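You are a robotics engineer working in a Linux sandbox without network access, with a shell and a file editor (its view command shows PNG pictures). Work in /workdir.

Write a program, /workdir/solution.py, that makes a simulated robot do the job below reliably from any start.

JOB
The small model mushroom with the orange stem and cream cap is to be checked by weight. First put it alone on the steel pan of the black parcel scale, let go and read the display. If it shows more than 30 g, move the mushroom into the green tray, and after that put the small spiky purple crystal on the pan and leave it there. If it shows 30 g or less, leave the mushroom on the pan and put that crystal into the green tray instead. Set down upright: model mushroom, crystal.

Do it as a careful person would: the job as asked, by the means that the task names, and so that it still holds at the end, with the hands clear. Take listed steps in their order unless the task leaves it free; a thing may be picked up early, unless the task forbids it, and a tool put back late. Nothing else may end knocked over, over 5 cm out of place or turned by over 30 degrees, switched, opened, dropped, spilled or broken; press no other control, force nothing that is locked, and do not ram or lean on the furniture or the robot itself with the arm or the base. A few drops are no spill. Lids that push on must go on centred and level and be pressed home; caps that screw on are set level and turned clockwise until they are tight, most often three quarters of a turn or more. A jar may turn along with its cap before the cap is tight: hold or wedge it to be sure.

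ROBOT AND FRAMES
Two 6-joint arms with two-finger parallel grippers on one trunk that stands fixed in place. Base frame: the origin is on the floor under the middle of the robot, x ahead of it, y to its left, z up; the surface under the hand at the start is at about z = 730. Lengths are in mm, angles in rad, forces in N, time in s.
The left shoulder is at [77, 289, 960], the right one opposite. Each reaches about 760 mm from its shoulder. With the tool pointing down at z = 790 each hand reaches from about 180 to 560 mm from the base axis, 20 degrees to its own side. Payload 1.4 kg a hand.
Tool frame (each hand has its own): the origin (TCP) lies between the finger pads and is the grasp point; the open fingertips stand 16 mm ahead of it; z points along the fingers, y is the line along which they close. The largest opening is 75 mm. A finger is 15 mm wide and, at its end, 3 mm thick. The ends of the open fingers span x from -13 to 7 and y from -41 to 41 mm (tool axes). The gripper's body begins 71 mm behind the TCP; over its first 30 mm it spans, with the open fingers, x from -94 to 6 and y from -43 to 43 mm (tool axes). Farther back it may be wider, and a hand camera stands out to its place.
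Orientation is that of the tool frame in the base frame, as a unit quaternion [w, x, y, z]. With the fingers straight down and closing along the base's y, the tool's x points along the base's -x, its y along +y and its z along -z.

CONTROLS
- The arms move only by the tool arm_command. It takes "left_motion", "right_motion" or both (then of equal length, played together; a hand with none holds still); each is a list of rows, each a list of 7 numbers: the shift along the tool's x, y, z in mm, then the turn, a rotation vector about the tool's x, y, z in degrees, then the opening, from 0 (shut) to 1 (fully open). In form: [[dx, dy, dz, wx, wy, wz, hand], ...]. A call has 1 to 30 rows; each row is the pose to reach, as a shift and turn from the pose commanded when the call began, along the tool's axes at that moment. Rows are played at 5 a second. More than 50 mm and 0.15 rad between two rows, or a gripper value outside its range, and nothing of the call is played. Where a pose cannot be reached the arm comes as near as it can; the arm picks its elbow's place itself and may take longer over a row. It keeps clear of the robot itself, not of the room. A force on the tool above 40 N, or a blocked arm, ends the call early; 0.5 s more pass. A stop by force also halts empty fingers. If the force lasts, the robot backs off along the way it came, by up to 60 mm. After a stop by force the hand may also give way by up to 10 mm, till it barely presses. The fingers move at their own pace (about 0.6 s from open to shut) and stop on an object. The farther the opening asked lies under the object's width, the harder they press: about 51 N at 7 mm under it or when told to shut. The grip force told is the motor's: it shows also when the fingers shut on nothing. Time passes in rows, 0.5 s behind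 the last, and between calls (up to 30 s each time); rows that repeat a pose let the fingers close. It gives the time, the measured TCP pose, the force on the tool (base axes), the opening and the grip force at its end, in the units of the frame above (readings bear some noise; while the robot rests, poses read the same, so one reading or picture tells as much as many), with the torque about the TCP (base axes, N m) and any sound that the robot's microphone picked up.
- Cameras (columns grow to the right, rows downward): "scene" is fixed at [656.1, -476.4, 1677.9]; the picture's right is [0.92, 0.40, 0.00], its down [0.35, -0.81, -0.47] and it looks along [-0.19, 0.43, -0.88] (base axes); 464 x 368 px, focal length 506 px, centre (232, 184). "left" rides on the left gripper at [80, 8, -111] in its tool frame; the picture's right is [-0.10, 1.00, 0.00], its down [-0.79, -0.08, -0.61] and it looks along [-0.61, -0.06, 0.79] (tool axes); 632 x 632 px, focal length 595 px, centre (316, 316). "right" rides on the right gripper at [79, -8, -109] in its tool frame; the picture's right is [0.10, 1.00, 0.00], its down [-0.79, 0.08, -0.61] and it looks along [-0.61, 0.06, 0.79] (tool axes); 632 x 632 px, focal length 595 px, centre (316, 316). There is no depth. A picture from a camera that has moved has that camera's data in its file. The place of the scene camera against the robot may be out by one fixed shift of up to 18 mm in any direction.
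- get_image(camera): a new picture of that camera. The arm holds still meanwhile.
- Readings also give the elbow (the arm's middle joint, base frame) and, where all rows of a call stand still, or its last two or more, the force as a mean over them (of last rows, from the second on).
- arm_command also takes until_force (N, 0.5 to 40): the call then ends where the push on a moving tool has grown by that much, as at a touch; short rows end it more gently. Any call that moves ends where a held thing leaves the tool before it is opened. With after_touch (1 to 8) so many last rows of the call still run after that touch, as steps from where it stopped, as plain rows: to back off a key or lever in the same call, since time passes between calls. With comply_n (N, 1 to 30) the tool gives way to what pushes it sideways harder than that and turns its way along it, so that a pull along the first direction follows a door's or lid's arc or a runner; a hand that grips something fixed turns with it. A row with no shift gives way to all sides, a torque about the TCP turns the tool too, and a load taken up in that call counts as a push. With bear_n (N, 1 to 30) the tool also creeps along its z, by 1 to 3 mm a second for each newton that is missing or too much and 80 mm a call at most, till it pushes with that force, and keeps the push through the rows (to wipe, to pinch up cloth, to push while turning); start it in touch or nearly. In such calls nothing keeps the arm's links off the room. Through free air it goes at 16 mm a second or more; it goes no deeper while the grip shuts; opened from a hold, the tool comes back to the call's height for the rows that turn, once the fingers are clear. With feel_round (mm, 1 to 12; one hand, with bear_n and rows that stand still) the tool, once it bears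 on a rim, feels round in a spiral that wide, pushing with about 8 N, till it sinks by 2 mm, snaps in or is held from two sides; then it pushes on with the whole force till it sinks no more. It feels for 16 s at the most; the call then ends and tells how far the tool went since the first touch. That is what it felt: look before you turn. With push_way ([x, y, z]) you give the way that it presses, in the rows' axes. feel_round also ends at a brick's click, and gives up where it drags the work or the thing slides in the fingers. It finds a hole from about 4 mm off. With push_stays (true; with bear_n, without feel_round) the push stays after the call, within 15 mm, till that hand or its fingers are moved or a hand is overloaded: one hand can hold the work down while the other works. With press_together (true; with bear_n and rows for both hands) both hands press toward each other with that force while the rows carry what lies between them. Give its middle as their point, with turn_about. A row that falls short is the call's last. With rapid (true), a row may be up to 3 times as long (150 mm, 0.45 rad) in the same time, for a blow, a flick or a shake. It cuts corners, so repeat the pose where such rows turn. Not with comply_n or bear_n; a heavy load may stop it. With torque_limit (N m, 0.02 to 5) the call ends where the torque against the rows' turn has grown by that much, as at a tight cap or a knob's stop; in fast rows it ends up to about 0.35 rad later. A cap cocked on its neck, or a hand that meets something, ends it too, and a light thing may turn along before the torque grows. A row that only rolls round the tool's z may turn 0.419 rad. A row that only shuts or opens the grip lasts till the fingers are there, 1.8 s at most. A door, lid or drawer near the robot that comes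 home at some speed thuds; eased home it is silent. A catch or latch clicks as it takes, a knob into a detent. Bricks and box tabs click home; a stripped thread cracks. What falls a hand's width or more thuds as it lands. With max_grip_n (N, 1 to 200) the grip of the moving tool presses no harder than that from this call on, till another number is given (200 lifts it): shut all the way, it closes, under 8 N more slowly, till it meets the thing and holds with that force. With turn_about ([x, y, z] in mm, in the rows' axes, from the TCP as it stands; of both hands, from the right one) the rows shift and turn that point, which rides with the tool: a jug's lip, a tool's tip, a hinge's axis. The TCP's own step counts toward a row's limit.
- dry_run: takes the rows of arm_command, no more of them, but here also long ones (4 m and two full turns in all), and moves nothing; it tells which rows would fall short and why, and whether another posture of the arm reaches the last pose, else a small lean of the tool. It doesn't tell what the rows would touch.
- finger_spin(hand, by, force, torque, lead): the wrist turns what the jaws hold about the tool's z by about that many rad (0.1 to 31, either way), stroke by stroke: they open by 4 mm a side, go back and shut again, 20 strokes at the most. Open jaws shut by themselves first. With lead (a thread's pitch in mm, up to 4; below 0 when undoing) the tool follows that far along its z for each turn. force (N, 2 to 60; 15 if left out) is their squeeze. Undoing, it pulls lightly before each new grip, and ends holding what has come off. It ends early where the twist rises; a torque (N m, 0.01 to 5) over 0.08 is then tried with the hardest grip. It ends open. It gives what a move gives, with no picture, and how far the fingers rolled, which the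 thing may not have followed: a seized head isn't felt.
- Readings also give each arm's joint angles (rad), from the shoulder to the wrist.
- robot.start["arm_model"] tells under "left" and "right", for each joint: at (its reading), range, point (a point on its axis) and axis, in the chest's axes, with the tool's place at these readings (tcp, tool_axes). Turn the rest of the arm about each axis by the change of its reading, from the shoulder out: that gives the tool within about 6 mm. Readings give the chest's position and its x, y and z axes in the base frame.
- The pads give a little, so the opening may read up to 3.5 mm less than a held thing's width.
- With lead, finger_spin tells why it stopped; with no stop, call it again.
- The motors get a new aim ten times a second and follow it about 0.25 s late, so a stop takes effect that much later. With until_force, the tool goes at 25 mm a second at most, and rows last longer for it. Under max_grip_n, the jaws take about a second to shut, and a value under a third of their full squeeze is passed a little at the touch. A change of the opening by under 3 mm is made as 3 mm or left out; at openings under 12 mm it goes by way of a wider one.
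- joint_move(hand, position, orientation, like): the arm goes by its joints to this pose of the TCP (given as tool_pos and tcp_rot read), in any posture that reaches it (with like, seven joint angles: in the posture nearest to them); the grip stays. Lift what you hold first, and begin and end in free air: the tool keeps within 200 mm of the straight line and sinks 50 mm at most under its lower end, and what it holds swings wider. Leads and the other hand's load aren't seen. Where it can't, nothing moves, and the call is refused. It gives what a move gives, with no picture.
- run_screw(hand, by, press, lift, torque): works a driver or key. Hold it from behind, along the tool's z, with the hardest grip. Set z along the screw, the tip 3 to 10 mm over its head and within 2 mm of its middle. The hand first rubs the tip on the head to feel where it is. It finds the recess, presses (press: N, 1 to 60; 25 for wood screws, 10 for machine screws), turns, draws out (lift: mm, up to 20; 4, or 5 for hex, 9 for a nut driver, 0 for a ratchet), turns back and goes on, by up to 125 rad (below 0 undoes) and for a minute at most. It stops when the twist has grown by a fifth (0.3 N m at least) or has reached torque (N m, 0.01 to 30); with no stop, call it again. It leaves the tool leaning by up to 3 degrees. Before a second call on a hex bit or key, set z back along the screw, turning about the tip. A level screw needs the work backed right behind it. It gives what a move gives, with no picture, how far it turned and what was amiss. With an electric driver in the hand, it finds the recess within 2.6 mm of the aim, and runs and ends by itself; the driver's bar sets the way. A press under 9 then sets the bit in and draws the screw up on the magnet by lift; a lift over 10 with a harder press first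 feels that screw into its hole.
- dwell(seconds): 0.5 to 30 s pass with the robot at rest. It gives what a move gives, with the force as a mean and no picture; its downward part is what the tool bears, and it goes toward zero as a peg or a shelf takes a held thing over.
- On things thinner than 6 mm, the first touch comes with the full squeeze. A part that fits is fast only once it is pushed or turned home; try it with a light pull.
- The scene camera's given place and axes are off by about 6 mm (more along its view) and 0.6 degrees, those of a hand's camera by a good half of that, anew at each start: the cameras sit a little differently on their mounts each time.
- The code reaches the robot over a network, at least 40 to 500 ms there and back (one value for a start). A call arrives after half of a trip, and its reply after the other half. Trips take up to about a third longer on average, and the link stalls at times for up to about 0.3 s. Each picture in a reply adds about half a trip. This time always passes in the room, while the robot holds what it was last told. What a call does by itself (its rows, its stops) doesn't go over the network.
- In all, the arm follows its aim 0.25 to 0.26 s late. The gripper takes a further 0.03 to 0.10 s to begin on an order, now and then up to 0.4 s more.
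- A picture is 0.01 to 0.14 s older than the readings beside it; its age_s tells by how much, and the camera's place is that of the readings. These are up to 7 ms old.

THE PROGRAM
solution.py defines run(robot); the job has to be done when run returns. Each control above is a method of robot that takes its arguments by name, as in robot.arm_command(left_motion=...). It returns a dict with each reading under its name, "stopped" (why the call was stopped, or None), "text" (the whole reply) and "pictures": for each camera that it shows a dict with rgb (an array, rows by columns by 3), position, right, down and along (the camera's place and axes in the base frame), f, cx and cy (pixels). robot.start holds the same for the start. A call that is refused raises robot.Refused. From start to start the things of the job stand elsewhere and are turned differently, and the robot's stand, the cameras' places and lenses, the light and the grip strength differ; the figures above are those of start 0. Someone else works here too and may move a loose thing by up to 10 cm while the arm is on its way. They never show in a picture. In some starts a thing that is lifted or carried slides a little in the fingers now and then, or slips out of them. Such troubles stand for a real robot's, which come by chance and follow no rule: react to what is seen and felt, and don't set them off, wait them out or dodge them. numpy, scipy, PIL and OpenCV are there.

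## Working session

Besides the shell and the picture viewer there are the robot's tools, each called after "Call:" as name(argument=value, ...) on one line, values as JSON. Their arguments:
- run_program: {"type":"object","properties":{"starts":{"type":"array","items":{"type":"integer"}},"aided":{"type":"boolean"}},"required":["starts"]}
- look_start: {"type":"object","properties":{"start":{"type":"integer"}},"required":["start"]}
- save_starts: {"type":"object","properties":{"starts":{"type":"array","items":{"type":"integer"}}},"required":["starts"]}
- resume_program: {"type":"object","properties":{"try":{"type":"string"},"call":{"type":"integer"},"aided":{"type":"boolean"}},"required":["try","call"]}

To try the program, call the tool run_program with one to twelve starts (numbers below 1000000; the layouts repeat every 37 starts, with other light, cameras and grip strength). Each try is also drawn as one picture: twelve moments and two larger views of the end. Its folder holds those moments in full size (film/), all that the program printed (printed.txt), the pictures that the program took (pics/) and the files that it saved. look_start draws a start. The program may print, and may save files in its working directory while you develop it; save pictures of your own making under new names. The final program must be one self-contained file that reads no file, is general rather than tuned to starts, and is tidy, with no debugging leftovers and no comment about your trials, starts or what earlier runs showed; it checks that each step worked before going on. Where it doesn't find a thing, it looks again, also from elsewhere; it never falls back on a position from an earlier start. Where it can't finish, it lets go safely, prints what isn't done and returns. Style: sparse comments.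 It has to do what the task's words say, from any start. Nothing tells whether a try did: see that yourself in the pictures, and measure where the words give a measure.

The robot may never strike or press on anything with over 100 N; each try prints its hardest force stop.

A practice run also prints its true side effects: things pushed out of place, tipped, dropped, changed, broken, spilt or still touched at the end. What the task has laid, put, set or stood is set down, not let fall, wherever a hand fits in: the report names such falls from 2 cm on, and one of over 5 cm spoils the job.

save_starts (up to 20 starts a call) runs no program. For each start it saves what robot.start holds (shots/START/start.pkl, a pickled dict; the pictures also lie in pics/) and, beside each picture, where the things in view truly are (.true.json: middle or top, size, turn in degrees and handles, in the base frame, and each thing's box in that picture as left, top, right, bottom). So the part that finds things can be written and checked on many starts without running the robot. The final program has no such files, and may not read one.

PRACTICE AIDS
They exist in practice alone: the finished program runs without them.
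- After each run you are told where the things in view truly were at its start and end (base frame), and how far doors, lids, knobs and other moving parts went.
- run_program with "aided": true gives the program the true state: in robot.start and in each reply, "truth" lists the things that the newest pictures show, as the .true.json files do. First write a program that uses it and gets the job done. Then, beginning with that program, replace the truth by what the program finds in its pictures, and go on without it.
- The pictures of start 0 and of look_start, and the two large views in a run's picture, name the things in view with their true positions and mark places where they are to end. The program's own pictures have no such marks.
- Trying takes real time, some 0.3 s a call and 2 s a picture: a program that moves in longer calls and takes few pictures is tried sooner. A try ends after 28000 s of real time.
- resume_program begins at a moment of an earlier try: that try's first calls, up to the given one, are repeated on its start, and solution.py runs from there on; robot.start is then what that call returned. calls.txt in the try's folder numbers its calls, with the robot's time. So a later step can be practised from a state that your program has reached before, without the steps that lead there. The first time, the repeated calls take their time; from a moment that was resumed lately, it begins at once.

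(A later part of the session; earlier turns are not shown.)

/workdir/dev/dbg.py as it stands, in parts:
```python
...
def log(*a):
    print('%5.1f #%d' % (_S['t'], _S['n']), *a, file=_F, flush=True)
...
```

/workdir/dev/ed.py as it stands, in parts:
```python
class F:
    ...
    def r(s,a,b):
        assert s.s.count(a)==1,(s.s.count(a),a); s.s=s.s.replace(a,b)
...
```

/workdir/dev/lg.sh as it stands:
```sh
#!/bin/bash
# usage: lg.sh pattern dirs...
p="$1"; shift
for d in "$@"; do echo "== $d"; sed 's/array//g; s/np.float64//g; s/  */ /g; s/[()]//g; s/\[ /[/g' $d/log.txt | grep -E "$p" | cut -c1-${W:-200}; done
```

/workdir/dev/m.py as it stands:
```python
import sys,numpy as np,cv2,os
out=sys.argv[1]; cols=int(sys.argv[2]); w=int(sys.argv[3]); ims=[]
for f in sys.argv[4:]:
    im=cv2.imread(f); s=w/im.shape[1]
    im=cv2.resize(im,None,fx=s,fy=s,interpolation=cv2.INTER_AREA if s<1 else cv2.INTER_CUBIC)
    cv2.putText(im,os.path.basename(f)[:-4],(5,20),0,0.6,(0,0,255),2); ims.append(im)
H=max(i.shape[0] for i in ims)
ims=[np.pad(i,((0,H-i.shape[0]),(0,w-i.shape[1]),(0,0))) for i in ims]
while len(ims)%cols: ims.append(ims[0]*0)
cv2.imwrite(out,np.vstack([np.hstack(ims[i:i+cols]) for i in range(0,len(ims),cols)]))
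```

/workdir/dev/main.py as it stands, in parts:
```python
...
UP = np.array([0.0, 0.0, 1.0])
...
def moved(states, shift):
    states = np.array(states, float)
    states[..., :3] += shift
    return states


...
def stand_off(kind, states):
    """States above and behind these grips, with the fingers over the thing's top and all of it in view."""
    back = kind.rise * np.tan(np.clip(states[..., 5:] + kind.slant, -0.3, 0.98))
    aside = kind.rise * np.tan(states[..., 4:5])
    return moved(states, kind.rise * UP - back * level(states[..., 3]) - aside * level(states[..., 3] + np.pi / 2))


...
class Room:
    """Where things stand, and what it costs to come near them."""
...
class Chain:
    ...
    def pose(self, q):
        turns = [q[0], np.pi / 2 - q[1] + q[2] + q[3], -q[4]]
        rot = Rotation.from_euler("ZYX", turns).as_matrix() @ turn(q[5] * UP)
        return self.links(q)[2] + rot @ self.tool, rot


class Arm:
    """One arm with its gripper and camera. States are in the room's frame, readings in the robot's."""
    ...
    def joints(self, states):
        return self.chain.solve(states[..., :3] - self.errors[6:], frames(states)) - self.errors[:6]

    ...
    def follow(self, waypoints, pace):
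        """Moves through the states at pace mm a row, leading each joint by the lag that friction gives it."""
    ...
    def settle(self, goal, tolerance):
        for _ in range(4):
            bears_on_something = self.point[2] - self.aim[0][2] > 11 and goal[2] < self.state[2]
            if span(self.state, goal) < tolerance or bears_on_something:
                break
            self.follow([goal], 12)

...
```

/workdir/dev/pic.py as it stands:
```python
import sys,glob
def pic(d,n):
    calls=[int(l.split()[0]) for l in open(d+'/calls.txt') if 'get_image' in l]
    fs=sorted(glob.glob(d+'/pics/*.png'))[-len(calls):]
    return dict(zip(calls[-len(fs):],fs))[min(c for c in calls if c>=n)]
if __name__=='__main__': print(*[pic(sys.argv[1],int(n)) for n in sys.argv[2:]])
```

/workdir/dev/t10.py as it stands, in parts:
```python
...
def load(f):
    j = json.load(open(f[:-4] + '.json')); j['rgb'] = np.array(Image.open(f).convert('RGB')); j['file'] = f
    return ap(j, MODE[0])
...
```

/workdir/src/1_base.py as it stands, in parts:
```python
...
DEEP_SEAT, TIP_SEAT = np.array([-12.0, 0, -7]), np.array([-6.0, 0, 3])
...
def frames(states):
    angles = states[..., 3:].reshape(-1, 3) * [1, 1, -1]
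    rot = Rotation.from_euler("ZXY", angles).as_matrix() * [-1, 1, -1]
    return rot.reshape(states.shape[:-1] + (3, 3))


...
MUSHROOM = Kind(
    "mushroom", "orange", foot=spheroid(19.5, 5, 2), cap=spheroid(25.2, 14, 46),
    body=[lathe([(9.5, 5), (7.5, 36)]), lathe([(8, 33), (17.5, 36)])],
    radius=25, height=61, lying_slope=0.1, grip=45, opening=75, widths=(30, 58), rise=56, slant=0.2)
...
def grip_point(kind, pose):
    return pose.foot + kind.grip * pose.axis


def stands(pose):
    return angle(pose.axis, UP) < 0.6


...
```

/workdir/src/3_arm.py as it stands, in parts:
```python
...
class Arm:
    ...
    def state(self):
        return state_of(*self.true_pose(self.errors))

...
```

```bash
cd /workdir; W=185 dev/lg.sh 'outline|cheapest|TROUBLE|MOVED' runs/061_start414 | head -40; W=185 dev/lg.sh 'follow l|measure|TROUBLE|route' runs/061_start414 | sed -n 14,62p
```

```text
== runs/061_start414
125.6 #34 find_outline Placex=408.838593403661, y=-360.5580088439933, yaw=0.6581153385376226 [4.4 0.2 -0.3]
130.2 #36 cheapest_move 20.6 'left', [496.2, -273.3, 762.8, -90.7, 28.6, 55. ], [428.8, 96.8, 780.8, -79.6, 28.6, 55. ]
130.2 #36 cheapest_move 20.6 'left', [496.2, -273.3, 762.8, -90.7, 28.6, 55. ], [428.8, 96.8, 780.8, -79.6, 28.6, 55. ]
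144.6 #45 pick TROUBLE the fingers did not get round the mushroom
163.3 #51 cheapest_move 19.9 'left', [495.8, -271.2, 762.8, -103.1, 28.6, 55. ], [428.8, 96.8, 780.8, -79.6, 28.6, 55. ]
163.3 #51 cheapest_move 19.9 'left', [495.8, -271.2, 762.8, -103.1, 28.6, 55. ], [428.8, 96.8, 780.8, -79.6, 28.6, 55. ]
182.9 #61 pick TROUBLE the fingers did not get round the mushroom
200.7 #67 cheapest_move 23.5 'left', [495.6, -271.4, 762.8, -78.2, 28.6, 55. ], [428.8, 96.8, 780.8, -79.6, 28.6, 55. ]
200.7 #67 cheapest_move 23.5 'left', [495.6, -271.4, 762.8, -78.2, 28.6, 55. ], [428.8, 96.8, 780.8, -79.6, 28.6, 55. ]
218.3 #75 pick TROUBLE the fingers did not get round the mushroom
235.1 #81 cheapest_move 24.2 'left', [495.7, -272.3, 762.8, -103.1, 28.6, 55. ], [428.8, 96.8, 780.8, -79.6, 28.6, 55. ]
235.1 #81 cheapest_move 24.2 'left', [495.7, -272.3, 762.8, -103.1, 28.6, 55. ], [428.8, 96.8, 780.8, -79.6, 28.6, 55. ]
254.4 #91 pick TROUBLE the fingers did not get round the mushroom
271.8 #97 cheapest_move 25.1 'left', [495.7, -270.4, 762.8, -78.2, 28.6, 55. ], [428.8, 96.8, 780.8, -79.6, 28.6, 55. ]
271.8 #97 cheapest_move 25.1 'left', [495.7, -270.4, 762.8, -78.2, 28.6, 55. ], [428.8, 96.8, 780.8, -79.6, 28.6, 55. ]
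289.1 #105 pick TROUBLE the fingers did not get round the mushroom
308.6 #111 cheapest_move 24.5 'left', [494.9, -270.9, 762.8, -103.1, 28.6, 55. ], [428.8, 96.8, 780.8, -79.6, 28.6, 55. ]
308.6 #111 cheapest_move 24.5 'left', [494.9, -270.9, 762.8, -103.1, 28.6, 55. ], [428.8, 96.8, 780.8, -79.6, 28.6, 55. ]
329.0 #122 pick TROUBLE the fingers did not get round the mushroom
345.9 #128 cheapest_move 31.9 'left', [492.8, -272. , 762.8, -78.4, 28.6, 55. ], [428.8, 96.8, 780.8, -79.6, 28.6, 55. ]
345.9 #128 cheapest_move 31.9 'left', [492.8, -272. , 762.8, -78.4, 28.6, 55. ], [428.8, 96.8, 780.8, -79.6, 28.6, 55. ]
363.2 #136 pick TROUBLE the fingers did not get round the mushroom
379.8 #142 cheapest_move 35.7 'right', [483.7, -291. , 771.8, 40. , -28.6, -15. ], [428.7, 82.5, 789.8, 109.9, -28.6, -15. ]
379.8 #142 cheapest_move 35.7 'right', [483.7, -291. , 771.8, 40. , -28.6, -15. ], [428.7, 82.5, 789.8, 109.9, -28.6, -15. ]
392.3 #145 MOVED ring diorama [400.0, -365.0, 829.0] [399.0, -366.0, 829.0]
437.9 #173 cheapest_move 6.0 'left', [419.2, 94.6, 780.9, -29.8, 0. , 30. ], [644.6, 174.8, 766.9, -12.1, 0. , 30. ]
485.1 #204 cheapest_move 6.4 'left', [361.8, -59.5, 752.8, -50. , 0. , 20. ], [416.7, 97.8, 770.8, -29.6, 0. , 20. ]
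100.0 #16 route [302.7 -143.1 1007.1 -8.1 -0.1 26. ] [298.8 -160.3 1015.1 -3.9 -0.1 25.8] cost [0.2 0.1 0.1]
102.1 #18 route [282.3 -151. 1025.1 -1.1 -0.1 27.2] [291.3 -188.3 1007.1 -16.1 -0. 26.2] cost [0.1 0.1 0.3]
104.9 #20 route [332.3 -159.2 1022.2 -20.3 -0.1 24. ] [314.3 -200.4 1016.7 -3.5 -0. 27.2] cost [0.3 0.2 0.1]
108.0 #22 route [303. -156.3 1006.6 10.2 -0.2 25.9] [299.2 -167.3 1011.9 5.5 -0.1 25.5] cost [0. 0. 0.1]
110.5 #24 route [310. -185.7 1022.2 6.1 0.1 27.1] [293.7 -151.5 995.1 17.3 0. 25.6] cost [0.1 0. 0. ]
113.1 #26 route [275.5 -115.9 1021.3 32.8 -0.3 23.3] [250.3 -68.1 1022.4 31.8 -0.1 21.5] cost [0. 0. 0.1]
115.8 #28 route [256.8 -60.2 1035.9 35.2 -1.6 17.7] [272.3 -85.8 1036.2 39.5 -0.8 17.4] cost [0.1 0. 0. ]
118.3 #30 route [293.7 -131.7 1042.7 34.7 -0.1 15.5] [369. -232.3 1048.5 5.6 -0.1 16.5] cost [0. 0. 0.3]
122.1 #32 route [286.5 -256.3 1016.2 -5.1 0.2 17.8] [281.3 -368.7 1023.3 1.2 0.1 17. ] cost [0.3 0. 0.6]
125.6 #34 route [340.4 -449.8 1004.8 4.7 -0.3 16.8] [344.4 -456.7 1051.3 -20.1 0. 23. ] cost [0.3 0.1 0. ]
130.2 #36 route [337.1 255.3 940.6 -9.4 9.3 26.4] [424.4 29.1 885.5 -53.3 19. 44.3] cost [0. 0. 0.1]
139.3 #37 follow l to [466.7 -189.5 818.8 -90.7 28.6 55. ] err [2.1 -0. 9.4 0.6 0.6 0.8] lead [-3.5 -1.9 -13. ] w 75.0
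139.3 #38 measure mushroom [488.2, -272.2, 733.5], [0., 0.] exp [489.6 -274.4 730. ] true [478.0, -278.0, 761.0], 0, -166.0
141.2 #39 follow l to [465.3 -187.3 822.4 -90.7 28.6 55. ] err [-1.1 0.1 -1.2 -0.1 -0.4 0. ] lead [-6. 2.5 -19.5] w 75.0
141.2 #40 measure mushroom [488.7, -273.2, 733.4], [0., 0.] exp [488.2 -272.2 733.5] true [478.0, -278.0, 761.0], 0, -166.0
144.6 #41 follow l to [495.3 -272.2 772.3 -90.7 28.6 55. ] err [2.8 -1.2 10.4 0.6 0.5 1.1] lead [-4.2 1.2 -17.2] w 75.0
144.6 #42 measure mushroom [493.6, -273.5, 733.1], [0., 0.] exp [488.7 -273.2 733.4] true [480.0, -279.0, 761.0], 0, -167.0
144.6 #43 measure mushroom [493.6, -273.4, 733.1], [0., 0.] exp [493.6 -273.5 733.1] true [480.0, -279.0, 761.0], 0, -167.0
144.6 #44 measure mushroom [493.5, -273.5, 733.1], [0., 0.] exp [493.6 -273.4 733.1] true [480.0, -279.0, 761.0], 0, -167.0
144.6 #45 measure mushroom [493.5, -273.4, 733.2], [0., 0.] exp [493.5 -273.5 733.1] true [480.0, -279.0, 761.0], 0, -167.0
144.6 #45 pick TROUBLE the fingers did not get round the mushroom
152.5 #46 follow l to [466.8 -189.8 838.5 -90.2 29.2 56. ] err [-1.4 1. 0.5 -0.1 -0.7 -0.1] lead [1.7 -0.4 3.3] w 75.0
153.9 #47 route [399.7 13.1 881.5 -55.2 19. 45. ] [341.9 248.3 932.4 -9.7 9.5 28.9] cost [0.1 0. 0. ]
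159.7 #48 follow l to [272.5 497.7 1010. 43. 0. 20.1] err [0.8 2.5 -0.8 -0.2 -0.2 -0.3] lead [0.2 -2. -0.4] w 75.0
159.7 #49 route [267.3 -472.7 1020.9 -41.4 0.2 19.3] [322.5 -273.5 922.7 -8.7 0. 19.9] cost [0. 0. 0.]
163.3 #51 measure mushroom [489.1, -270.8, 731. ], [0., 0.] exp [490.7 -272.4 730. ] true [480.0, -279.0, 761.0], 0, -169.0
163.3 #51 route [321.6 -306.9 954.2 -12.9 -0.1 21. ] [325.6 -386. 1007.9 -17.3 -0. 19. ] cost [0. 0. 0.]
172.0 #52 route [343.8 272.5 945.7 -5.8 9.4 31.5] [414.4 44.8 882.3 -54.5 19. 43.2] cost [0. 0. 0.2]
177.7 #53 follow l to [484.9 -183. 818.8 -103.1 28.6 55. ] err [1.1 1.2 8.9 0.7 0.5 0.5] lead [-2.7 -3. -12.6] w 75.0
177.7 #54 measure mushroom [490.5, -272.9, 733.3], [0., 0.] exp [489.1 -270.8 730. ] true [480.0, -279.0, 761.0], 0, -169.0
179.6 #55 follow l to [486.3 -185. 822.2 -103.1 28.6 55. ] err [0.2 -0.1 -0.9 0. 0. 0.2] lead [-3.1 -3. -11. ] w 75.0
179.6 #56 measure mushroom [490.7, -273.5, 733.4], [0., 0.] exp [490.5 -272.9 733.3] true [480.0, -279.0, 761.0], 0, -169.0
182.9 #57 follow l to [497.4 -273.8 772.3 -103.1 28.6 55. ] err [1.1 -0.7 9.2 0.3 0.4 0.8] lead [-2.8 0.7 -15. ] w 75.0
182.9 #58 measure mushroom [503.2, -275.8, 734.3], [0., 0.] exp [490.7 -273.5 733.4] true [481.0, -281.0, 761.0], 0, -158.0
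182.9 #59 measure mushroom [503.1, -276. , 734.2], [0., 0.] exp [503.2 -275.8 734.3] true [481.0, -281.0, 761.0], 0, -158.0
182.9 #60 measure mushroom [503.1, -276. , 734.2], [0., 0.] exp [503.1 -276. 734.2] true [481.0, -281.0, 761.0], 0, -158.0
182.9 #61 measure mushroom [503.3, -275.7, 734.4], [0., 0.] exp [503.1 -276. 734.2] true [481.0, -281.0, 761.0], 0, -158.0
182.9 #61 pick TROUBLE the fingers did not get round the mushroom
189.7 #62 follow l to [486.4 -185.9 837.6 -102.8 29.1 55.7] err [-0.8 1.2 0.1 0.3 -0.6 0. ] lead [1.2 -0.7 3.8] w 75.0
191.2 #63 route [427.2 -3.6 879.5 -64.3 19. 43.5] [334.4 247.9 925.4 -11. 9.5 30. ] cost [0.2 0. 0. ]
197.1 #64 follow l to [272.5 497.7 1010. 43. 0. 20.1] err [0.1 2.7 -0.2 0.1 -0.3 -0.5] lead [0.9 -2.1 -0.9] w 75.0
197.1 #65 route [321.9 -393.5 1019.6 -25.5 0.2 19.6] [346.5 -300.1 975. -18.1 0. 15. ] cost [0. 0. 0.1]
200.7 #67 measure mushroom [489.3, -273.9, 731. ], [0., 0.] exp [503.3 -275.7 730. ] true [481.0, -281.0, 761.0], 0, -158.0
200.7 #67 route [348.2 -267.8 957.9 -12.1 -0. 15.4] [292.4 -484.2 999.7 -43.9 0. 24.3] cost [0. 0. 0.]
209.4 #68 route [366. 271.3 920.6 -8.7 9.4 31.6] [422.1 62. 894.4 -43.5 19. 43.8] cost [0. 0. 0.1]
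215.1 #69 follow l to [448.6 -195.9 818.8 -78.2 28.6 55. ] err [1. 1.2 8.3 0.6 0.1 0.8] lead [-2.3 -3.4 -11.4] w 75.0
215.1 #70 measure mushroom [490.7, -274.6, 734.3], [0., 0.] exp [489.3 -273.9 730. ] true [481.0, -281.0, 761.0], 0, -158.0
218.3 #71 follow l to [496.9 -272.2 773.1 -78.2 28.6 55. ] err [1.7 -0.9 9.1 0.7 0.2 1.2] lead [-3.1 0.6 -15.3] w 75.0
218.3 #72 measure mushroom [493.1, -274. , 733.3], [0., 0.] exp [490.7 -274.6 734.3] true [481.0, -281.0, 761.0], 0, -159.0
```

```bash
cd /workdir; cat > /tmp/a.py <<'E'
import sys,glob,re,pickle; sys.path.insert(0,'dev')
import numpy as np, main as M
np.set_printoptions(precision=2,suppress=True,linewidth=200)
class R: start=pickle.load(open('shots/112/start.pkl','rb'))
A={s[0]:M.Arm(R,s,M.Room()) for s in ('left','right')}
rows=[]
for f in sorted(glob.glob('runs/0[2-6]*/log.txt')):
    if f[5:8]<'027': continue
    for l in open(f):
        m=re.search(r'follow (\w) to \[(.*?)\] err \[(.*?)\] lead \[(.*?)\]',l)
        if not m: continue
        s,e,ld=(np.array(m[i].split(),float) for i in (2,3,4)); s[3:]=np.radians(s[3:])
        if not 800<s[2]<900 or ld[2]>-2: continue
        a=A[m[1]]; q=a.joints(s); p=a.chain.pose(q)[0]
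        J=np.array([(a.chain.pose(q+1e-4*d)[0]-p)[2]*1e4 for d in np.eye(6)])
        rows.append((abs(J)@a.FRICTION_LAG,-ld[2],np.hypot(*(p-a.chain.base)[:2])))
R=np.array(rows)
for lo in range(250,800,50):
    k=(R[:,2]>=lo)&(R[:,2]<lo+50)
    if k.any(): print(lo,k.sum(),'nominal',R[k,0].mean().round(1),'lag',np.percentile(R[k,1],[50,90,98,100]),'share>11',(R[k,1]>11).mean().round(2))
E
python3 /tmp/a.py
```

```text
250 17 nominal 4.8 lag [3.5  4.52 4.77 4.8 ] share>11 0.0
300 22 nominal 5.4 lag [2.5  4.49 4.92 5.  ] share>11 0.0
350 27 nominal 6.2 lag [2.8  4.22 5.2  5.3 ] share>11 0.0
400 52 nominal 6.9 lag [3.  4.3 5.  5.1] share>11 0.0
450 123 nominal 7.5 lag [ 3.5   5.58  8.   11.1 ] share>11 0.01
500 82 nominal 8.2 lag [4.3  7.25 8.45 8.8 ] share>11 0.0
550 41 nominal 9.2 lag [4.3 7.1 8.3 9.1] share>11 0.0
600 55 nominal 10.3 lag [ 2.9  11.46 13.18 19.5 ] share>11 0.15
650 12 nominal 11.2 lag [3.1  4.78 6.13 6.5 ] share>11 0.0
```

```bash
cd /workdir; cat > dev/e45.py <<'E'
from ed import F
with F('src/3_arm.py') as f:
    f.r('''        for _ in range(4):
            bears_on_something = self.point[2] - self.aim[0][2] > 11 and goal[2] < self.state[2]
''','''        # The farther the arm reaches, the softer it is and the more it trails its aim in free air.
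        free_lag = max(11, (norm((goal[:3] - self.chain.base)[:2]) / 142) ** 2)
        for _ in range(4):
            bears_on_something = self.point[2] - self.aim[0][2] > free_lag and goal[2] < self.state[2]
''')
E
cd dev; python3 e45.py; cd ..; python3 dev/build.py dbg resume
```

```text
(no output)
```

Call:
resume_program(try="058_start414", call=43, aided=true)

```text
start 414: the program ran to its end; ended at 507 s after 256 calls; force stops 0; side effects: none; picture: runs/062_start414/film.png
truly, at the start (base frame, mm): model mushroom middle [513.0, -217.0, 761.0], turned -165.0 degrees; parcel scale pan top [418.0, 90.0, 748.0], turned -90.0 degrees; finished parts tray middle [651.0, 166.0, 740.0], turned -61.0 degrees; model crystal middle [361.0, -68.0, 751.0], turned 142.0 degrees; ring diorama middle [400.0, -365.0, 829.0], turned -142.0 degrees; parcel scale tare button middle [314.0, 35.0, 749.0], slid to -0.0 (shut 0.0, open 2.0); parcel scale middle [400.0, 90.0, 739.0], turned -90.0 degrees; model cat middle [319.0, -268.0, 750.0], turned -126.0 degrees; model penguin middle [335.0, -150.0, 747.0], turned -144.0 degrees; model frog middle [400.0, -160.0, 745.0], turned -142.0 degrees; model turtle middle [336.0, -208.0, 738.0], turned -121.0 degrees; first jointed lizard sixth link middle [560.0, -248.0, 735.0], turned to -14.0 degrees (shut -30.0, open 30.0); second jointed lizard sixth link middle [595.0, -280.0, 735.0], turned to -14.0 degrees (shut -30.0, open 30.0); second jointed lizard fifth link middle [622.0, -279.0, 735.0], turned to -22.0 degrees (shut -30.0, open 30.0); first jointed lizard fifth link middle [587.0, -236.0, 736.0], turned to -22.0 degrees (shut -30.0, open 30.0); ring diorama middle [720.0, -380.0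, 829.0], turned -145.0 degrees
truly, at the end (base frame, mm): model mushroom middle [649.0, 166.0, 765.0], turned -32.0 degrees; parcel scale pan top [418.0, 90.0, 748.0], turned -90.0 degrees; finished parts tray middle [651.0, 166.0, 740.0], turned -61.0 degrees; model crystal middle [422.0, 93.0, 769.0], turned 163.0 degrees; ring diorama middle [399.0, -366.0, 829.0], turned -142.0 degrees; model cat middle [319.0, -268.0, 750.0], turned -126.0 degrees; model turtle middle [336.0, -208.0, 738.0], turned -121.0 degrees; model penguin middle [335.0, -150.0, 747.0], turned -144.0 degrees
truly, parts that move: parcel scale tare button slides from 0 (shut) to 2 (open) mm: -0 at the start, -0 to -0 on the way, -0 at the end; first jointed lizard sixth link turns from -30 (shut) to 30 (open) degrees: -14 at the start, -14 to -14 on the way, -14 at the end; second jointed lizard sixth link turns from -30 (shut) to 30 (open) degrees: -14 at the start, -14 to -14 on the way, -14 at the end; second jointed lizard fifth link turns from -30 (shut) to 30 (open) degrees: -22 at the start, -22 to -22 on the way, -22 at the end; first jointed lizard fifth link turns from -30 (shut) to 30 (open) degrees: -22 at the start, -22 to -22 on the way, -22 at the end; first jointed lizard fourth link turns from -30 (shut) to 30 (open) degrees: -16 at the start, -16 to -16 on the way, -16 at the end; first jointed lizard third link turns from -30 (shut) to 30 (open) degrees: 8 at the start, 8 to 8 on the way, 8 at the end; second jointed lizard fourth link turns from -30 (shut) to 30 (open) degrees: -16 at the start, -16 to -16 on the way, -16 at the end
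Trying again: the fingers did not get round the mushroom.
Trying again: the fingers did not get round the mushroom.
Trying again: the fingers did not get round the mushroom.
Trying again: the fingers did not get round the mushroom.
The display shows 55 g.
Done.
```

```bash
cd /workdir; W=165 dev/lg.sh 'follow l|measure|TROUBLE|cheapest' runs/062_start414 | awk '$1>130' | head -64
```

```text
== runs/062_start414
133.3 #33 follow l to [467.5 -187.4 818.8 -90.6 28.6 55. ] err [2.1 1.6 9.8 0.9 0.5 0.8] lead [-1.7 -2.3 -13.3] w 75.0
133.3 #34 measure mushroom [488.5, -273.5, 733.5], [0., 0.] exp [490.6 -272.3 730. ] true [478.0, -278.0, 761.0], 0, -166.0
135.2 #35 follow l to [465.4 -188.7 822.4 -90.6 28.6 55. ] err [-1.4 -0.2 -1. -0.2 -0.2 0.1] lead [-2.5 -3.6 -11.3] w 75.0
135.2 #36 measure mushroom [488.4, -274.8, 733.7], [0., 0.] exp [488.5 -273.5 733.5] true [478.0, -278.0, 761.0], 0, -166.0
138.4 #37 follow l to [495. -273.7 772.5 -90.6 28.6 55. ] err [1.1 -0.5 9.9 0.5 0.4 0.8] lead [-2.6 0.3 -16.1] w 75.0
138.4 #38 measure mushroom [492.1, -274.4, 733.1], [0., 0.] exp [488.4 -274.8 733.7] true [479.0, -279.0, 761.0], 0, -167.0
141.6 #39 follow l to [498.8 -273.3 766. -90.6 28.6 55. ] err [2.5 -4.9 13.3 0.3 0.8 1.6] lead [-3.6 6.3 -28.1] w 75.0
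141.6 #40 measure mushroom [496.6, -274.4, 732.9], [0., 0.] exp [492.1 -274.4 733.1] true [480.0, -280.0, 761.0], 0, -166.0
141.6 #41 measure mushroom [496.5, -274.5, 732.8], [0., 0.] exp [496.6 -274.4 732.9] true [480.0, -280.0, 761.0], 0, -166.0
141.6 #42 measure mushroom [496. , -274.7, 732.8], [0., 0.] exp [496.5 -274.5 732.8] true [480.0, -280.0, 761.0], 0, -166.0
141.6 #42 pick TROUBLE the fingers did not get round the mushroom
149.0 #43 follow l to [469.9 -194.6 835.4 -90.2 29.5 56.7] err [-0.8 -0.1 0.3 -0. -0.3 -0.4] lead [1.3 0.9 3.4] w 75.0
156.0 #45 follow l to [272.5 497.7 1010. 43. 0. 20.1] err [-0.6 1.1 -1.3 -0.4 -0.4 -0.5] lead [1.4 -0.4 0.1] w 75.0
159.9 #48 measure mushroom [488.5, -272.8, 731. ], [0., 0.] exp [490.4 -273.6 730. ] true [480.0, -279.0, 761.0], 0, -168.0
159.9 #48 cheapest_move 22.3 'left', [495. , -270.6, 763. , -90.7, 28.6, 50. ], [427.6, 99. , 781. , -67.1, 28.6, 50. ]
159.9 #48 cheapest_move 22.3 'left', [495. , -270.6, 763. , -90.7, 28.6, 50. ], [427.6, 99. , 781. , -67.1, 28.6, 50. ]
175.7 #50 follow l to [465.5 -186.7 819. -90.7 28.6 50. ] err [1.1 -0.8 9.3 0.7 0.4 0.9] lead [-2.4 -1.3 -12.8] w 75.0
175.7 #51 measure mushroom [490.3, -275.8, 733.5], [0., 0.] exp [488.5 -272.8 730. ] true [480.0, -279.0, 761.0], 0, -168.0
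179.0 #52 follow l to [496.9 -273.5 772.5 -90.7 28.6 50. ] err [1.6 -1.3 12. 0.2 0.5 1. ] lead [-3. 1.4 -17.6] w 75.0
179.0 #53 measure mushroom [502.1, -280.8, 734.4], [0., 0.] exp [490.3 -275.8 733.5] true [483.0, -286.0, 761.0], 0, -165.0
182.3 #54 follow l to [508.7 -278.5 767.4 -90.7 28.6 50. ] err [-9.4 8.8 -0.4 0.1 -0. 0.4] lead [1.2 3.4 -5.1] w 75.0
183.5 #55 follow l to [508.7 -278.5 767.4 -90.7 28.6 50. ] err [-9.7 9.6 -0.2 -0. -0.2 -0.1] lead [2.1 2.6 -3.5] w 75.0
184.7 #56 follow l to [508.7 -278.5 767.4 -90.7 28.6 50. ] err [-9.2 9.6 -0.3 -0. -0.4 -0.1] lead [1.8 2.5 -3.2] w 75.0
186.2 #57 follow l to [508.7 -278.5 767.4 -90.7 28.6 50. ] err [-9.3 10.4 -1.1 0.3 -0. 0.1] lead [3.8 2.7 -2.4] w 75.0
186.2 #58 measure mushroom [503.6, -278.8, 734.5], [0., 0.] exp [502.1 -280.8 734.4] true [483.0, -286.0, 761.0], 0, -165.0
189.3 #59 follow l to [510.2 -276.5 767.5 -90.7 28.6 50. ] err [-9.6 7.7 -0.3 0.1 -0. 0.4] lead [2.8 3.4 -3.3] w 75.0
190.6 #60 follow l to [510.2 -276.5 767.5 -90.7 28.6 50. ] err [-9.3 8.1 -0.3 0.2 -0.2 0.4] lead [2.6 3.1 -3.3] w 75.0
191.8 #61 follow l to [510.2 -276.5 767.5 -90.7 28.6 50. ] err [-9.3 9. -0.3 -0.1 -0.4 0. ] lead [2.5 2.3 -3.2] w 75.0
193.0 #62 follow l to [510.2 -276.5 767.5 -90.7 28.6 50. ] err [-8.8 8.8 -0.3 0.2 -0.1 0.3] lead [3.5 3.1 -3.3] w 75.0
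193.0 #63 measure mushroom [505.3, -279.4, 734.8], [0., 0.] exp [503.6 -278.8 734.5] true [484.0, -286.0, 761.0], 0, -165.0
196.3 #64 follow l to [511.9 -277.2 767.8 -90.7 28.6 50. ] err [-11.4 9.9 -0.8 0.2 -0.1 0.3] lead [4.2 4.5 -2.7] w 75.0
197.6 #65 follow l to [511.9 -277.2 767.8 -90.7 28.6 50. ] err [-11.8 10.3 -0.4 0.1 -0.3 0.3] lead [3.4 3.3 -3. ] w 75.0
198.8 #66 follow l to [511.9 -277.2 767.8 -90.7 28.6 50. ] err [-11.4 10.3 -0.6 -0.1 -0.3 0.3] lead [2.8 3.2 -2.9] w 75.0
200.0 #67 follow l to [511.9 -277.2 767.8 -90.7 28.6 50. ] err [-10.6 10.8 -1. -0.1 -0.3 0.1] lead [3.3 3.7 -2.5] w 75.0
200.0 #68 measure mushroom [505.9, -279.8, 734.9], [0., 0.] exp [505.3 -279.4 734.8] true [485.0, -286.0, 761.0], 0, -165.0
202.2 #69 follow l to [512.5 -277.5 767.9 -90.7 28.6 50. ] err [-11.6 11.4 -0.9 0.1 -0.3 0.3] lead [3.6 4. -2.5] w 75.0
203.4 #70 follow l to [512.5 -277.5 767.9 -90.7 28.6 50. ] err [-11.8 11.8 -1.1 0.1 -0.4 0.2] lead [3.8 3.7 -2.3] w 75.0
204.6 #71 follow l to [512.5 -277.5 767.9 -90.7 28.6 50. ] err [-11.6 12.2 -1.1 0.1 -0.4 0.2] lead [3.5 3.2 -2.3] w 75.0
206.1 #72 follow l to [512.5 -277.5 767.9 -90.7 28.6 50. ] err [-12. 12.7 -0.7 0.1 -0.4 0.2] lead [3.8 2.7 -2.7] w 75.0
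206.1 #72 pick TROUBLE the fingers did not get round the mushroom
208.7 #73 follow l to [471.4 -181. 823.2 -90.6 28.2 50.2] err [-1.3 1.1 -0.1 0. -0.4 -0.2] lead [2. -0.2 3.7] w 75.0
215.6 #75 follow l to [272.5 497.7 1010. 43. 0. 20.1] err [-0.7 0.7 -0.8 -0. -0.3 -0.5] lead [1.8 -0.2 -0.8] w 75.0
219.3 #78 measure mushroom [494.9, -280.3, 730.9], [0., 0.] exp [498.9 -281. 730. ] true [486.0, -287.0, 761.0], 0, -164.0
219.3 #78 cheapest_move 25.6 'left', [501.6, -279.2, 762.8, -90.7, 28.6, 55. ], [428.7, 96.6, 780.8, -79.6, 28.6, 55. ]
219.3 #78 cheapest_move 25.6 'left', [501.6, -279.2, 762.8, -90.7, 28.6, 55. ], [428.7, 96.6, 780.8, -79.6, 28.6, 55. ]
234.0 #80 follow l to [472. -195.4 818.8 -90.7 28.6 55. ] err [1.8 1.2 11.3 0.9 0.5 0.8] lead [-3.2 -3.3 -14.8] w 75.0
234.0 #81 measure mushroom [496.6, -283.3, 733.7], [0., 0.] exp [494.9 -280.3 730. ] true [486.0, -287.0, 761.0], 0, -164.0
236.0 #82 follow l to [473.6 -198.4 822.6 -90.7 28.6 55. ] err [-0.3 1. -2.9 0.1 -0.3 0.1] lead [-2.6 -3.4 -11.1] w 75.0
237.1 #83 follow l to [473.6 -198.4 822.6 -90.7 28.6 55. ] err [0.1 0.8 0. -0.5 0.1 -0.8] lead [1.5 -6. 10. ] w 75.0
238.2 #84 follow l to [473.6 -198.4 822.6 -90.7 28.6 55. ] err [-1.8 -0.1 0.5 0.2 -0.5 0.3] lead [-1.4 -2.9 1.9] w 75.0
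238.2 #85 measure mushroom [497.6, -282.3, 735.5], [0., 0.] exp [496.6 -283.3 733.7] true [486.0, -287.0, 761.0], 0, -164.0
241.5 #86 follow l to [504.3 -281.2 774.3 -90.7 28.6 55. ] err [1.2 -0.6 11.5 0.3 0.5 0.7] lead [-2.6 0.4 -16.9] w 75.0
241.5 #87 measure mushroom [507.6, -282.3, 734.6], [0., 0.] exp [497.6 -282.3 735.5] true [487.0, -287.0, 761.0], 0, -165.0
244.9 #88 follow l to [514.3 -281.3 767.5 -90.7 28.6 55. ] err [-7.7 4.5 -1.3 -0. -0.1 0.4] lead [2.5 3.4 -5.3] w 75.0
246.0 #89 follow l to [514.3 -281.3 767.5 -90.7 28.6 55. ] err [-7.3 5.4 -1.5 0. -0.1 0.2] lead [4.3 3. -2.4] w 75.0
247.1 #90 follow l to [514.3 -281.3 767.5 -90.7 28.6 55. ] err [-7.4 5.3 -1.2 0. -0.1 0.2] lead [4.4 3.1 -2.7] w 75.0
248.1 #91 follow l to [514.3 -281.3 767.5 -90.7 28.6 55. ] err [-7.4 5.3 -1.2 0. -0.1 0.2] lead [4.4 3.1 -2.7] w 75.0
248.1 #92 measure mushroom [510.5, -280.1, 734.9], [0., 0.] exp [507.6 -282.3 734.6] true [487.0, -287.0, 761.0], 0, -165.0
251.3 #93 follow l to [517.2 -279. 767.8 -90.7 28.6 55. ] err [-6.9 5.4 -1.7 0. -0.3 0.4] lead [2.4 2.1 -2.1] w 75.0
252.3 #94 follow l to [517.2 -279. 767.8 -90.7 28.6 55. ] err [-6.5 5.6 -1.5 0. -0.3 0.3] lead [3.4 2.8 -2.4] w 75.0
253.3 #95 follow l to [517.2 -279. 767.8 -90.7 28.6 55. ] err [-6.5 5.6 -1.5 0. -0.3 0.3] lead [3.4 2.8 -2.4] w 75.0
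254.4 #96 follow l to [517.2 -279. 767.8 -90.7 28.6 55. ] err [-6.5 5.6 -1.5 0. -0.3 0.3] lead [3.4 2.8 -2.4] w 75.0
254.4 #97 measure mushroom [510.4, -280.3, 735. ], [0., 0.] exp [510.5 -280.1 734.9] true [487.0, -287.0, 761.0], 0, -165.0
```

```bash
cd /workdir; cat > dev/e46.py <<'E'
from ed import F
with F('src/4_job.py') as f:
    f.r('''        arm.follow([moved(state, 6 * UP)], 14)
        for _ in range(4):
''','''        self.approach(arm, kind, state)
        for _ in range(4):
''')
    f.r('''    def pick(self, arm, kind, state):
''','''    def approach(self, arm, kind, state):
        """Brings the fingers round the thing. Held askew, they would meet it if the hand came in too high."""
        if abs(state[4]) < 0.1:
            arm.follow([moved(state, 6 * UP)], 14)
            return
        for share in (0.55, 0.3, 0.1):
            arm.settle(state + share * (stand_off(kind, state) - state), 4)

    def pick(self, arm, kind, state):
''')
E
cd dev; python3 e46.py; cd ..; python3 dev/build.py dbg resume
```

```text
(no output)
```

Call:
resume_program(try="058_start414", call=43, aided=true)

```text
start 414: the program ran to its end; ended at 507 s after 264 calls; force stops 0; side effects: none; picture: runs/063_start414/film.png
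truly, at the start (base frame, mm): model mushroom middle [513.0, -217.0, 761.0], turned -165.0 degrees; parcel scale pan top [418.0, 90.0, 748.0], turned -90.0 degrees; finished parts tray middle [651.0, 166.0, 740.0], turned -61.0 degrees; model crystal middle [361.0, -68.0, 751.0], turned 142.0 degrees; ring diorama middle [400.0, -365.0, 829.0], turned -142.0 degrees; parcel scale tare button middle [314.0, 35.0, 749.0], slid to -0.0 (shut 0.0, open 2.0); parcel scale middle [400.0, 90.0, 739.0], turned -90.0 degrees; model cat middle [319.0, -268.0, 750.0], turned -126.0 degrees; model penguin middle [335.0, -150.0, 747.0], turned -144.0 degrees; model frog middle [400.0, -160.0, 745.0], turned -142.0 degrees; model turtle middle [336.0, -208.0, 738.0], turned -121.0 degrees; first jointed lizard sixth link middle [560.0, -248.0, 735.0], turned to -14.0 degrees (shut -30.0, open 30.0); second jointed lizard sixth link middle [595.0, -280.0, 735.0], turned to -14.0 degrees (shut -30.0, open 30.0); second jointed lizard fifth link middle [622.0, -279.0, 735.0], turned to -22.0 degrees (shut -30.0, open 30.0); first jointed lizard fifth link middle [587.0, -236.0, 736.0], turned to -22.0 degrees (shut -30.0, open 30.0); ring diorama middle [720.0, -380.0, 829.0], turned -145.0 degrees
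truly, at the end (base frame, mm): model mushroom middle [651.0, 167.0, 765.0], turned -58.0 degrees; parcel scale pan top [418.0, 90.0, 748.0], turned -90.0 degrees; finished parts tray middle [651.0, 166.0, 740.0], turned -61.0 degrees; model crystal middle [415.0, 99.0, 769.0], turned 164.0 degrees; ring diorama middle [400.0, -365.0, 829.0], turned -142.0 degrees; model cat middle [319.0, -268.0, 750.0], turned -126.0 degrees; model turtle middle [336.0, -208.0, 738.0], turned -121.0 degrees; model penguin middle [335.0, -150.0, 747.0], turned -144.0 degrees
truly, parts that move: parcel scale tare button slides from 0 (shut) to 2 (open) mm: -0 at the start, -0 to -0 on the way, -0 at the end; first jointed lizard sixth link turns from -30 (shut) to 30 (open) degrees: -14 at the start, -14 to -14 on the way, -14 at the end; second jointed lizard sixth link turns from -30 (shut) to 30 (open) degrees: -14 at the start, -14 to -14 on the way, -14 at the end; second jointed lizard fifth link turns from -30 (shut) to 30 (open) degrees: -22 at the start, -22 to -22 on the way, -22 at the end; first jointed lizard fifth link turns from -30 (shut) to 30 (open) degrees: -22 at the start, -22 to -22 on the way, -22 at the end; first jointed lizard fourth link turns from -30 (shut) to 30 (open) degrees: -16 at the start, -16 to -16 on the way, -16 at the end; first jointed lizard third link turns from -30 (shut) to 30 (open) degrees: 8 at the start, 8 to 8 on the way, 8 at the end; second jointed lizard fourth link turns from -30 (shut) to 30 (open) degrees: -16 at the start, -16 to -16 on the way, -16 at the end
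Trying again: the fingers did not close on the mushroom.
Trying again: the fingers did not get round the mushroom.
Trying again: the right arm stopped: stopped in row 14 (right hand): the held thing left the tool; the commanded pose is now the measured one.
Trying again: the mushroom is not where it was set down.
The display shows 55 g.
Done.
```

```bash
cd /workdir; W=165 dev/lg.sh 'follow l|measure|TROUBLE|cheapest|grip' runs/063_start414 | awk '$1>125' | head -44
```

```text
== runs/063_start414
130.5 #36 cheapest_move 18.4 'left', [497.2, -271.2, 762.8, -90.6, 28.6, 55. ], [428.7, 96.6, 780.8, -79.6, 28.6, 55. ]
130.5 #36 cheapest_move 18.4 'left', [497.2, -271.2, 762.8, -90.6, 28.6, 55. ], [428.7, 96.6, 780.8, -79.6, 28.6, 55. ]
140.1 #37 follow l to [467.5 -187.4 818.8 -90.6 28.6 55. ] err [2.3 0.7 9.9 0.8 0.3 1.1] lead [-3.7 -2.7 -13.5] w 75.0
140.1 #38 measure mushroom [488.1, -274.4, 733.8], [0., 0.] exp [490.6 -272.3 730. ] true [478.0, -278.0, 761.0], 0, -166.0
142.0 #39 follow l to [464.9 -189.6 822.7 -90.6 28.6 55. ] err [0.1 0.8 -0.6 0.1 0.1 -0.4] lead [-1.6 -1.2 -12.7] w 75.0
142.0 #40 measure mushroom [488.7, -271.9, 734.4], [0., 0.] exp [488.1 -274.4 733.8] true [478.0, -278.0, 761.0], 0, -166.0
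144.5 #41 follow l to [478.9 -224.8 798.1 -90.6 28.6 55. ] err [-0.2 0.1 4. 0.2 -0. 0.2] lead [-1.7 -0.6 -13.9] w 75.0
145.5 #42 follow l to [478.9 -224.8 798.1 -90.6 28.6 55. ] err [0.7 -0.4 0.8 0.3 0.1 0.3] lead [-0.9 -1.6 -11.8] w 75.0
147.0 #43 follow l to [486.4 -245.7 784.1 -90.6 28.6 55. ] err [0.5 0.3 4.3 -0. 0.2 0.4] lead [-2.4 -0.8 -15.1] w 75.0
148.0 #44 follow l to [486.4 -245.7 784.1 -90.6 28.6 55. ] err [0.9 0.2 -2. 0.3 -0.1 0.2] lead [-3.3 -0.9 -12.8] w 75.0
149.3 #45 follow l to [492.3 -262.5 772.9 -90.6 28.6 55. ] err [-0.5 -0.5 4.1 0.4 0. 0.5] lead [-2.3 0.1 -14.4] w 75.0
150.3 #46 follow l to [492.3 -262.5 772.9 -90.6 28.6 55. ] err [-0.5 -0.5 1.5 0.1 -0.1 0.2] lead [-1.7 0.6 -15.5] w 75.0
150.3 #47 measure mushroom [491.9, -273.7, 733.5], [0., 0.] exp [488.7 -271.9 734.4] true [481.0, -280.0, 761.0], 0, -163.0
153.5 #48 follow l to [498.6 -272.7 766.4 -90.6 28.6 55. ] err [0.8 1. 2.8 -0.3 0.2 -0.2] lead [-2.6 0.1 -14.9] w 75.0
154.5 #49 follow l to [498.6 -272.7 766.4 -90.6 28.6 55. ] err [1. -0.4 1.1 0.1 -0. 0.1] lead [-2.6 -0.9 -13.2] w 75.0
154.5 #50 measure mushroom [495.7, -276.6, 733.4], [0., 0.] exp [491.9 -273.7 733.5] true [482.0, -280.0, 761.0], 0, -161.0
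157.6 #51 follow l to [502.4 -275.5 766.3 -90.6 28.6 55. ] err [1.2 1.3 0.8 0.3 0.1 0.2] lead [-2.5 0.5 -14.4] w 75.0
157.6 #52 measure mushroom [499.3, -275.5, 733.9], [0., 0.] exp [495.7 -276.6 733.4] true [482.0, -280.0, 761.0], 0, -161.0
163.9 #55 grip 0 59.4 [502.1 -273.5 763.3]
165.5 #56 grip 75 75.0 [502. -273.6 763.2]
165.5 #56 pick TROUBLE the fingers did not close on the mushroom
168.1 #57 follow l to [472. -189.8 819.2 -90.4 28.7 55. ] err [-0.1 0.5 0.1 0.1 -0.7 -0.1] lead [0.3 0.2 3.3] w 75.0
169.6 #58 grip 75.0 75.0 [471.5 -189.2 818.4]
175.1 #59 follow l to [272.5 497.7 1010. 43. 0. 20.1] err [-0.7 1.6 0.4 0.1 -0.2 -0.7] lead [1.7 -1. -1.5] w 75.0
178.8 #62 measure mushroom [497.6, -273.7, 731. ], [0., 0.] exp [501.1 -275.3 730. ] true [489.0, -281.0, 761.0], 0, -163.0
178.8 #62 cheapest_move 18.1 'left', [504.3, -272.6, 762.8, -90.2, 28.6, 55. ], [428.7, 96.6, 780.8, -79.6, 28.6, 55. ]
178.8 #62 cheapest_move 18.1 'left', [504.3, -272.6, 762.8, -90.2, 28.6, 55. ], [428.7, 96.6, 780.8, -79.6, 28.6, 55. ]
194.3 #64 follow l to [473.9 -189. 818.8 -90.2 28.6 55. ] err [2.5 0.1 9.2 0.7 0.3 1. ] lead [-3.8 -2.3 -12.6] w 75.0
194.3 #65 measure mushroom [497.3, -275.4, 731.2], [0., 0.] exp [497.6 -273.7 730. ] true [489.0, -281.0, 761.0], 0, -163.0
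196.2 #66 follow l to [473.6 -190.7 820.1 -90.2 28.6 55. ] err [0.2 1.1 -1.5 0.2 -0.1 0. ] lead [-2.3 -1.4 -10.9] w 75.0
196.2 #67 measure mushroom [497.9, -274.4, 731.3], [0., 0.] exp [497.3 -275.4 731.2] true [489.0, -281.0, 761.0], 0, -163.0
198.7 #68 follow l to [487.9 -227.3 794.9 -90.2 28.6 55. ] err [-0.4 0.1 4.8 0.3 0. 0.6] lead [-1.8 -0.7 -13.4] w 75.0
199.8 #69 follow l to [487.9 -227.3 794.9 -90.2 28.6 55. ] err [0.4 -0.2 0.1 -0. 0. 0.2] lead [-1.8 -0.4 -13.1] w 75.0
201.2 #70 follow l to [495.4 -248.2 780.9 -90.2 28.6 55. ] err [1.1 1.1 3.9 0.3 0.4 0.1] lead [-3.2 -1.3 -14.4] w 75.0
202.2 #71 follow l to [495.4 -248.2 780.9 -90.2 28.6 55. ] err [-0.2 -0.3 0.2 0. 0. 0.1] lead [-3.9 -1.4 -14.3] w 75.0
203.6 #72 follow l to [501.5 -264.9 769.7 -90.2 28.6 55. ] err [1.1 0. 4.6 0.3 -0.2 0.5] lead [-3.8 -0.3 -15.2] w 75.0
204.6 #73 follow l to [501.5 -264.9 769.7 -90.2 28.6 55. ] err [-0.3 0.4 -0.4 -0.1 -0. -0.3] lead [-3.4 -0.5 -14.5] w 75.0
204.6 #74 measure mushroom [502.3, -277.2, 730.2], [0., 0.] exp [497.9 -274.4 731.3] true [492.0, -285.0, 761.0], 0, -153.0
207.9 #75 follow l to [509. -276.1 763. -90.2 28.6 55. ] err [1.6 0.2 5.2 0.3 0.2 0.5] lead [-4.2 -0.1 -14.5] w 75.0
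209.0 #76 follow l to [509. -276.1 763. -90.2 28.6 55. ] err [1.1 0.7 1.6 -0.2 -0.1 -0.2] lead [-5.3 -0.5 -15.4] w 75.0
210.0 #77 follow l to [509. -276.1 763. -90.2 28.6 55. ] err [-1.1 -0.8 1.3 0.3 0.1 0.1] lead [-1.9 -2.4 0.6] w 75.0
210.0 #78 measure mushroom [510.8, -281.2, 731.7], [0., 0.] exp [502.3 -277.2 730.2] true [492.0, -285.0, 761.0], 0, -152.0
213.0 #79 follow l to [517.4 -280.1 764.5 -90.2 28.6 55. ] err [-10.6 7.3 -0.8 -0.2 -0. 0.3] lead [3.4 3.7 -2.6] w 75.0
```

```bash
cd /workdir; W=200 dev/lg.sh 'check_hold|TROUBLE|cheapest|grip 0|STOPPED|SOUND|place' runs/063_start414 | awk '$1>213' | uniq | head -30; python3 dev/m.py /tmp/m.png 4 400 $(python3 dev/pic.py runs/063_start414 83 90 93 95)
```

```text
== runs/063_start414
230.4 #92 pick TROUBLE the fingers did not get round the mushroom
244.3 #98 cheapest_move 20.7 'right', [495.1, -287.2, 770.8, 27.7, -28.6, -10. ], [426.4, 81.6, 788.8, 97.4, -28.6, -10. ]
269.6 #112 grip 0 43.0 [496.6 -289.4 777.5]
271.0 #114 check_hold grip in tool [-13.6 -1.1 -7.4] axis [-0.1 -0. ] foot [509.5 -280.9 756.4] true [500.0, -288.0, 780.0], 3, -134.0
276.3 #115 STOPPED stopped in row 14 right hand: the held thing left the tool; the commanded pose is now the measured one
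276.3 #115 follow TROUBLE the right arm stopped: stopped in row 14 right hand: the held thing left the tool; the commanded pose is now the measured one
276.3 #115 place TROUBLE the right arm stopped: stopped in row 14 right hand: the held thing left the tool; the commanded pose is now the measured one
277.7 #116 grip 0 0.0 [456.4 -57.6 802.2]
295.9 #124 cheapest_move 336.5 'right', [501.3, -78.1, 758.7, -32.4, 11.5, -24.3], [422.4, 94.3, 779.1, 97.4, 0. , 60. ]
295.9 #124 cheapest_move 15.4 'left', [499.8, -75.9, 753.2, -32.4, 0. , 30.7], [380.7, 256.1, 753.2, -30. , 0. , 30.7]
320.5 #133 grip 0 48.1 [498. -74.3 753. ]
322.0 #135 check_hold grip in tool [-4.1 0.8 3.2] axis [46.5 -33.1] foot [465.2 -49.6 768.9] true [484.0, -75.0, 771.0], 84, -111.0
328.0 #137 check_hold grip in tool [-4.2 0.4 0.3] axis [48.4 -29.7] foot [337.4 277.1 773.1] true [367.0, 253.0, 773.0], 83, -105.0
330.4 #140 check_hold grip in tool [-4. 0.8 2.5] axis [49. -28.7] foot [338.6 275.4 755.1] true [368.0, 252.0, 758.0], 82, -105.0
342.7 #149 place ok
342.7 #150 cheapest_move 9.3 'left', [381.3, 249.6, 758.9, -33. , 0. , -24.3], [422.5, 94.2, 779.1, -54.6, 0. , 60. ]
354.6 #157 grip 0 48.1 [382.1 247.5 757.4]
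356.0 #159 check_hold grip in tool [-1.1 0.8 2.7] axis [48.6 -30. ] foot [342.7 272.2 772.1] true [372.0, 249.0, 772.0], 84, -107.0
363.9 #161 check_hold grip in tool [-1.1 0.7 2.6] axis [1.2 -1.1] foot [411.1 98.7 767.9] true [410.0, 90.0, 800.0], 0, -77.0
366.9 #163 check_hold grip in tool [-1.2 0.5 3.1] axis [0.3 -0.4] foot [417. 95.7 773.4] true [415.0, 86.0, 805.0], 2, -78.0
370.6 #166 check_hold grip in tool [-1.1 0.6 2.7] axis [0.3 -0.1] foot [416.1 96.7 758.2] true [415.0, 87.0, 790.0], 2, -77.0
385.8 #176 place ok
407.4 #188 cheapest_move 6.0 'left', [412.8, 94.1, 780.9, -30.3, 0. , 30. ], [644.4, 173.9, 766.9, -12.2, 0. , 30. ]
429.1 #200 grip 0 47.2 [413.6 97.9 780.6]
430.5 #202 check_hold grip in tool [-10.7 1. -9.6] axis [-0.8 -2. ] foot [417.3 98. 772.8] true [416.0, 88.0, 802.0], 2, -76.0
435.4 #204 check_hold grip in tool [-10.8 1. -9.2] axis [1.1 -0.4] foot [641.6 173.6 769.7] true [639.0, 159.0, 801.0], 1, -59.0
439.4 #208 check_hold grip in tool [-10.8 1. -9.2] axis [-0.1 -0. ] foot [647.5 173.4 773. ] true [646.0, 166.0, 803.0], 1, -58.0
442.2 #211 check_hold grip in tool [-10.9 1. -9.1] axis [0.6 0. ] foot [642.7 175.5 740.8] true [644.0, 168.0, 774.0], 0, -58.0
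454.3 #220 place ok
```

View /tmp/m.png

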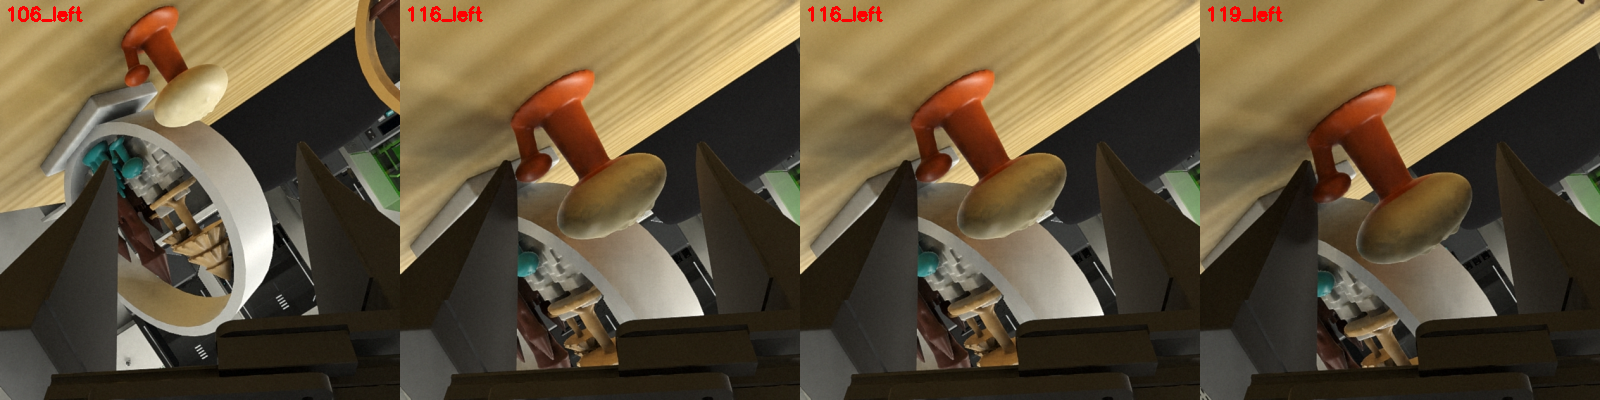

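```bash
cd /workdir; cat > dev/e47.py <<'E'
from ed import F
with F('src/1_base.py') as f:
    f.r('''    seat = DEEP_SEAT if kind is MUSHROOM and stands(pose) else TIP_SEAT
    return moved(states, grip_point(kind, pose) - frames(states) @ seat - states[..., :3])
''','''    rot = frames(states)
    seat = rot @ TIP_SEAT
    if kind is MUSHROOM and stands(pose):
        # Held askew, the lower finger needs more room, for the side shoot.
        seat = rot @ DEEP_SEAT + 10 * states[..., 4:5] * rot[..., 1]
    return moved(states, grip_point(kind, pose) - seat - states[..., :3])
''')
with F('src/4_job.py') as f:
    f.r('arm.width < kind.widths[1]:', 'arm.width < kind.widths[1] / np.cos(state[4]):')
E
cd dev; python3 e47.py; cd ..; python3 dev/build.py dbg resume; cat dev/skew.py
```

```text
def best_skew(arms, kind, pose):
    if kind is not MUSHROOM or not stands(pose) or pose.foot[2] > 740: return 0
    return min((-0.5, 0.5), key=lambda s: min(grips(a, kind, pose, True, s)[0].min() for a in arms))
def _work(s):
    s.prepare(); s.bring(MUSHROOM, "pan"); s.park()
Job.work = _work
```

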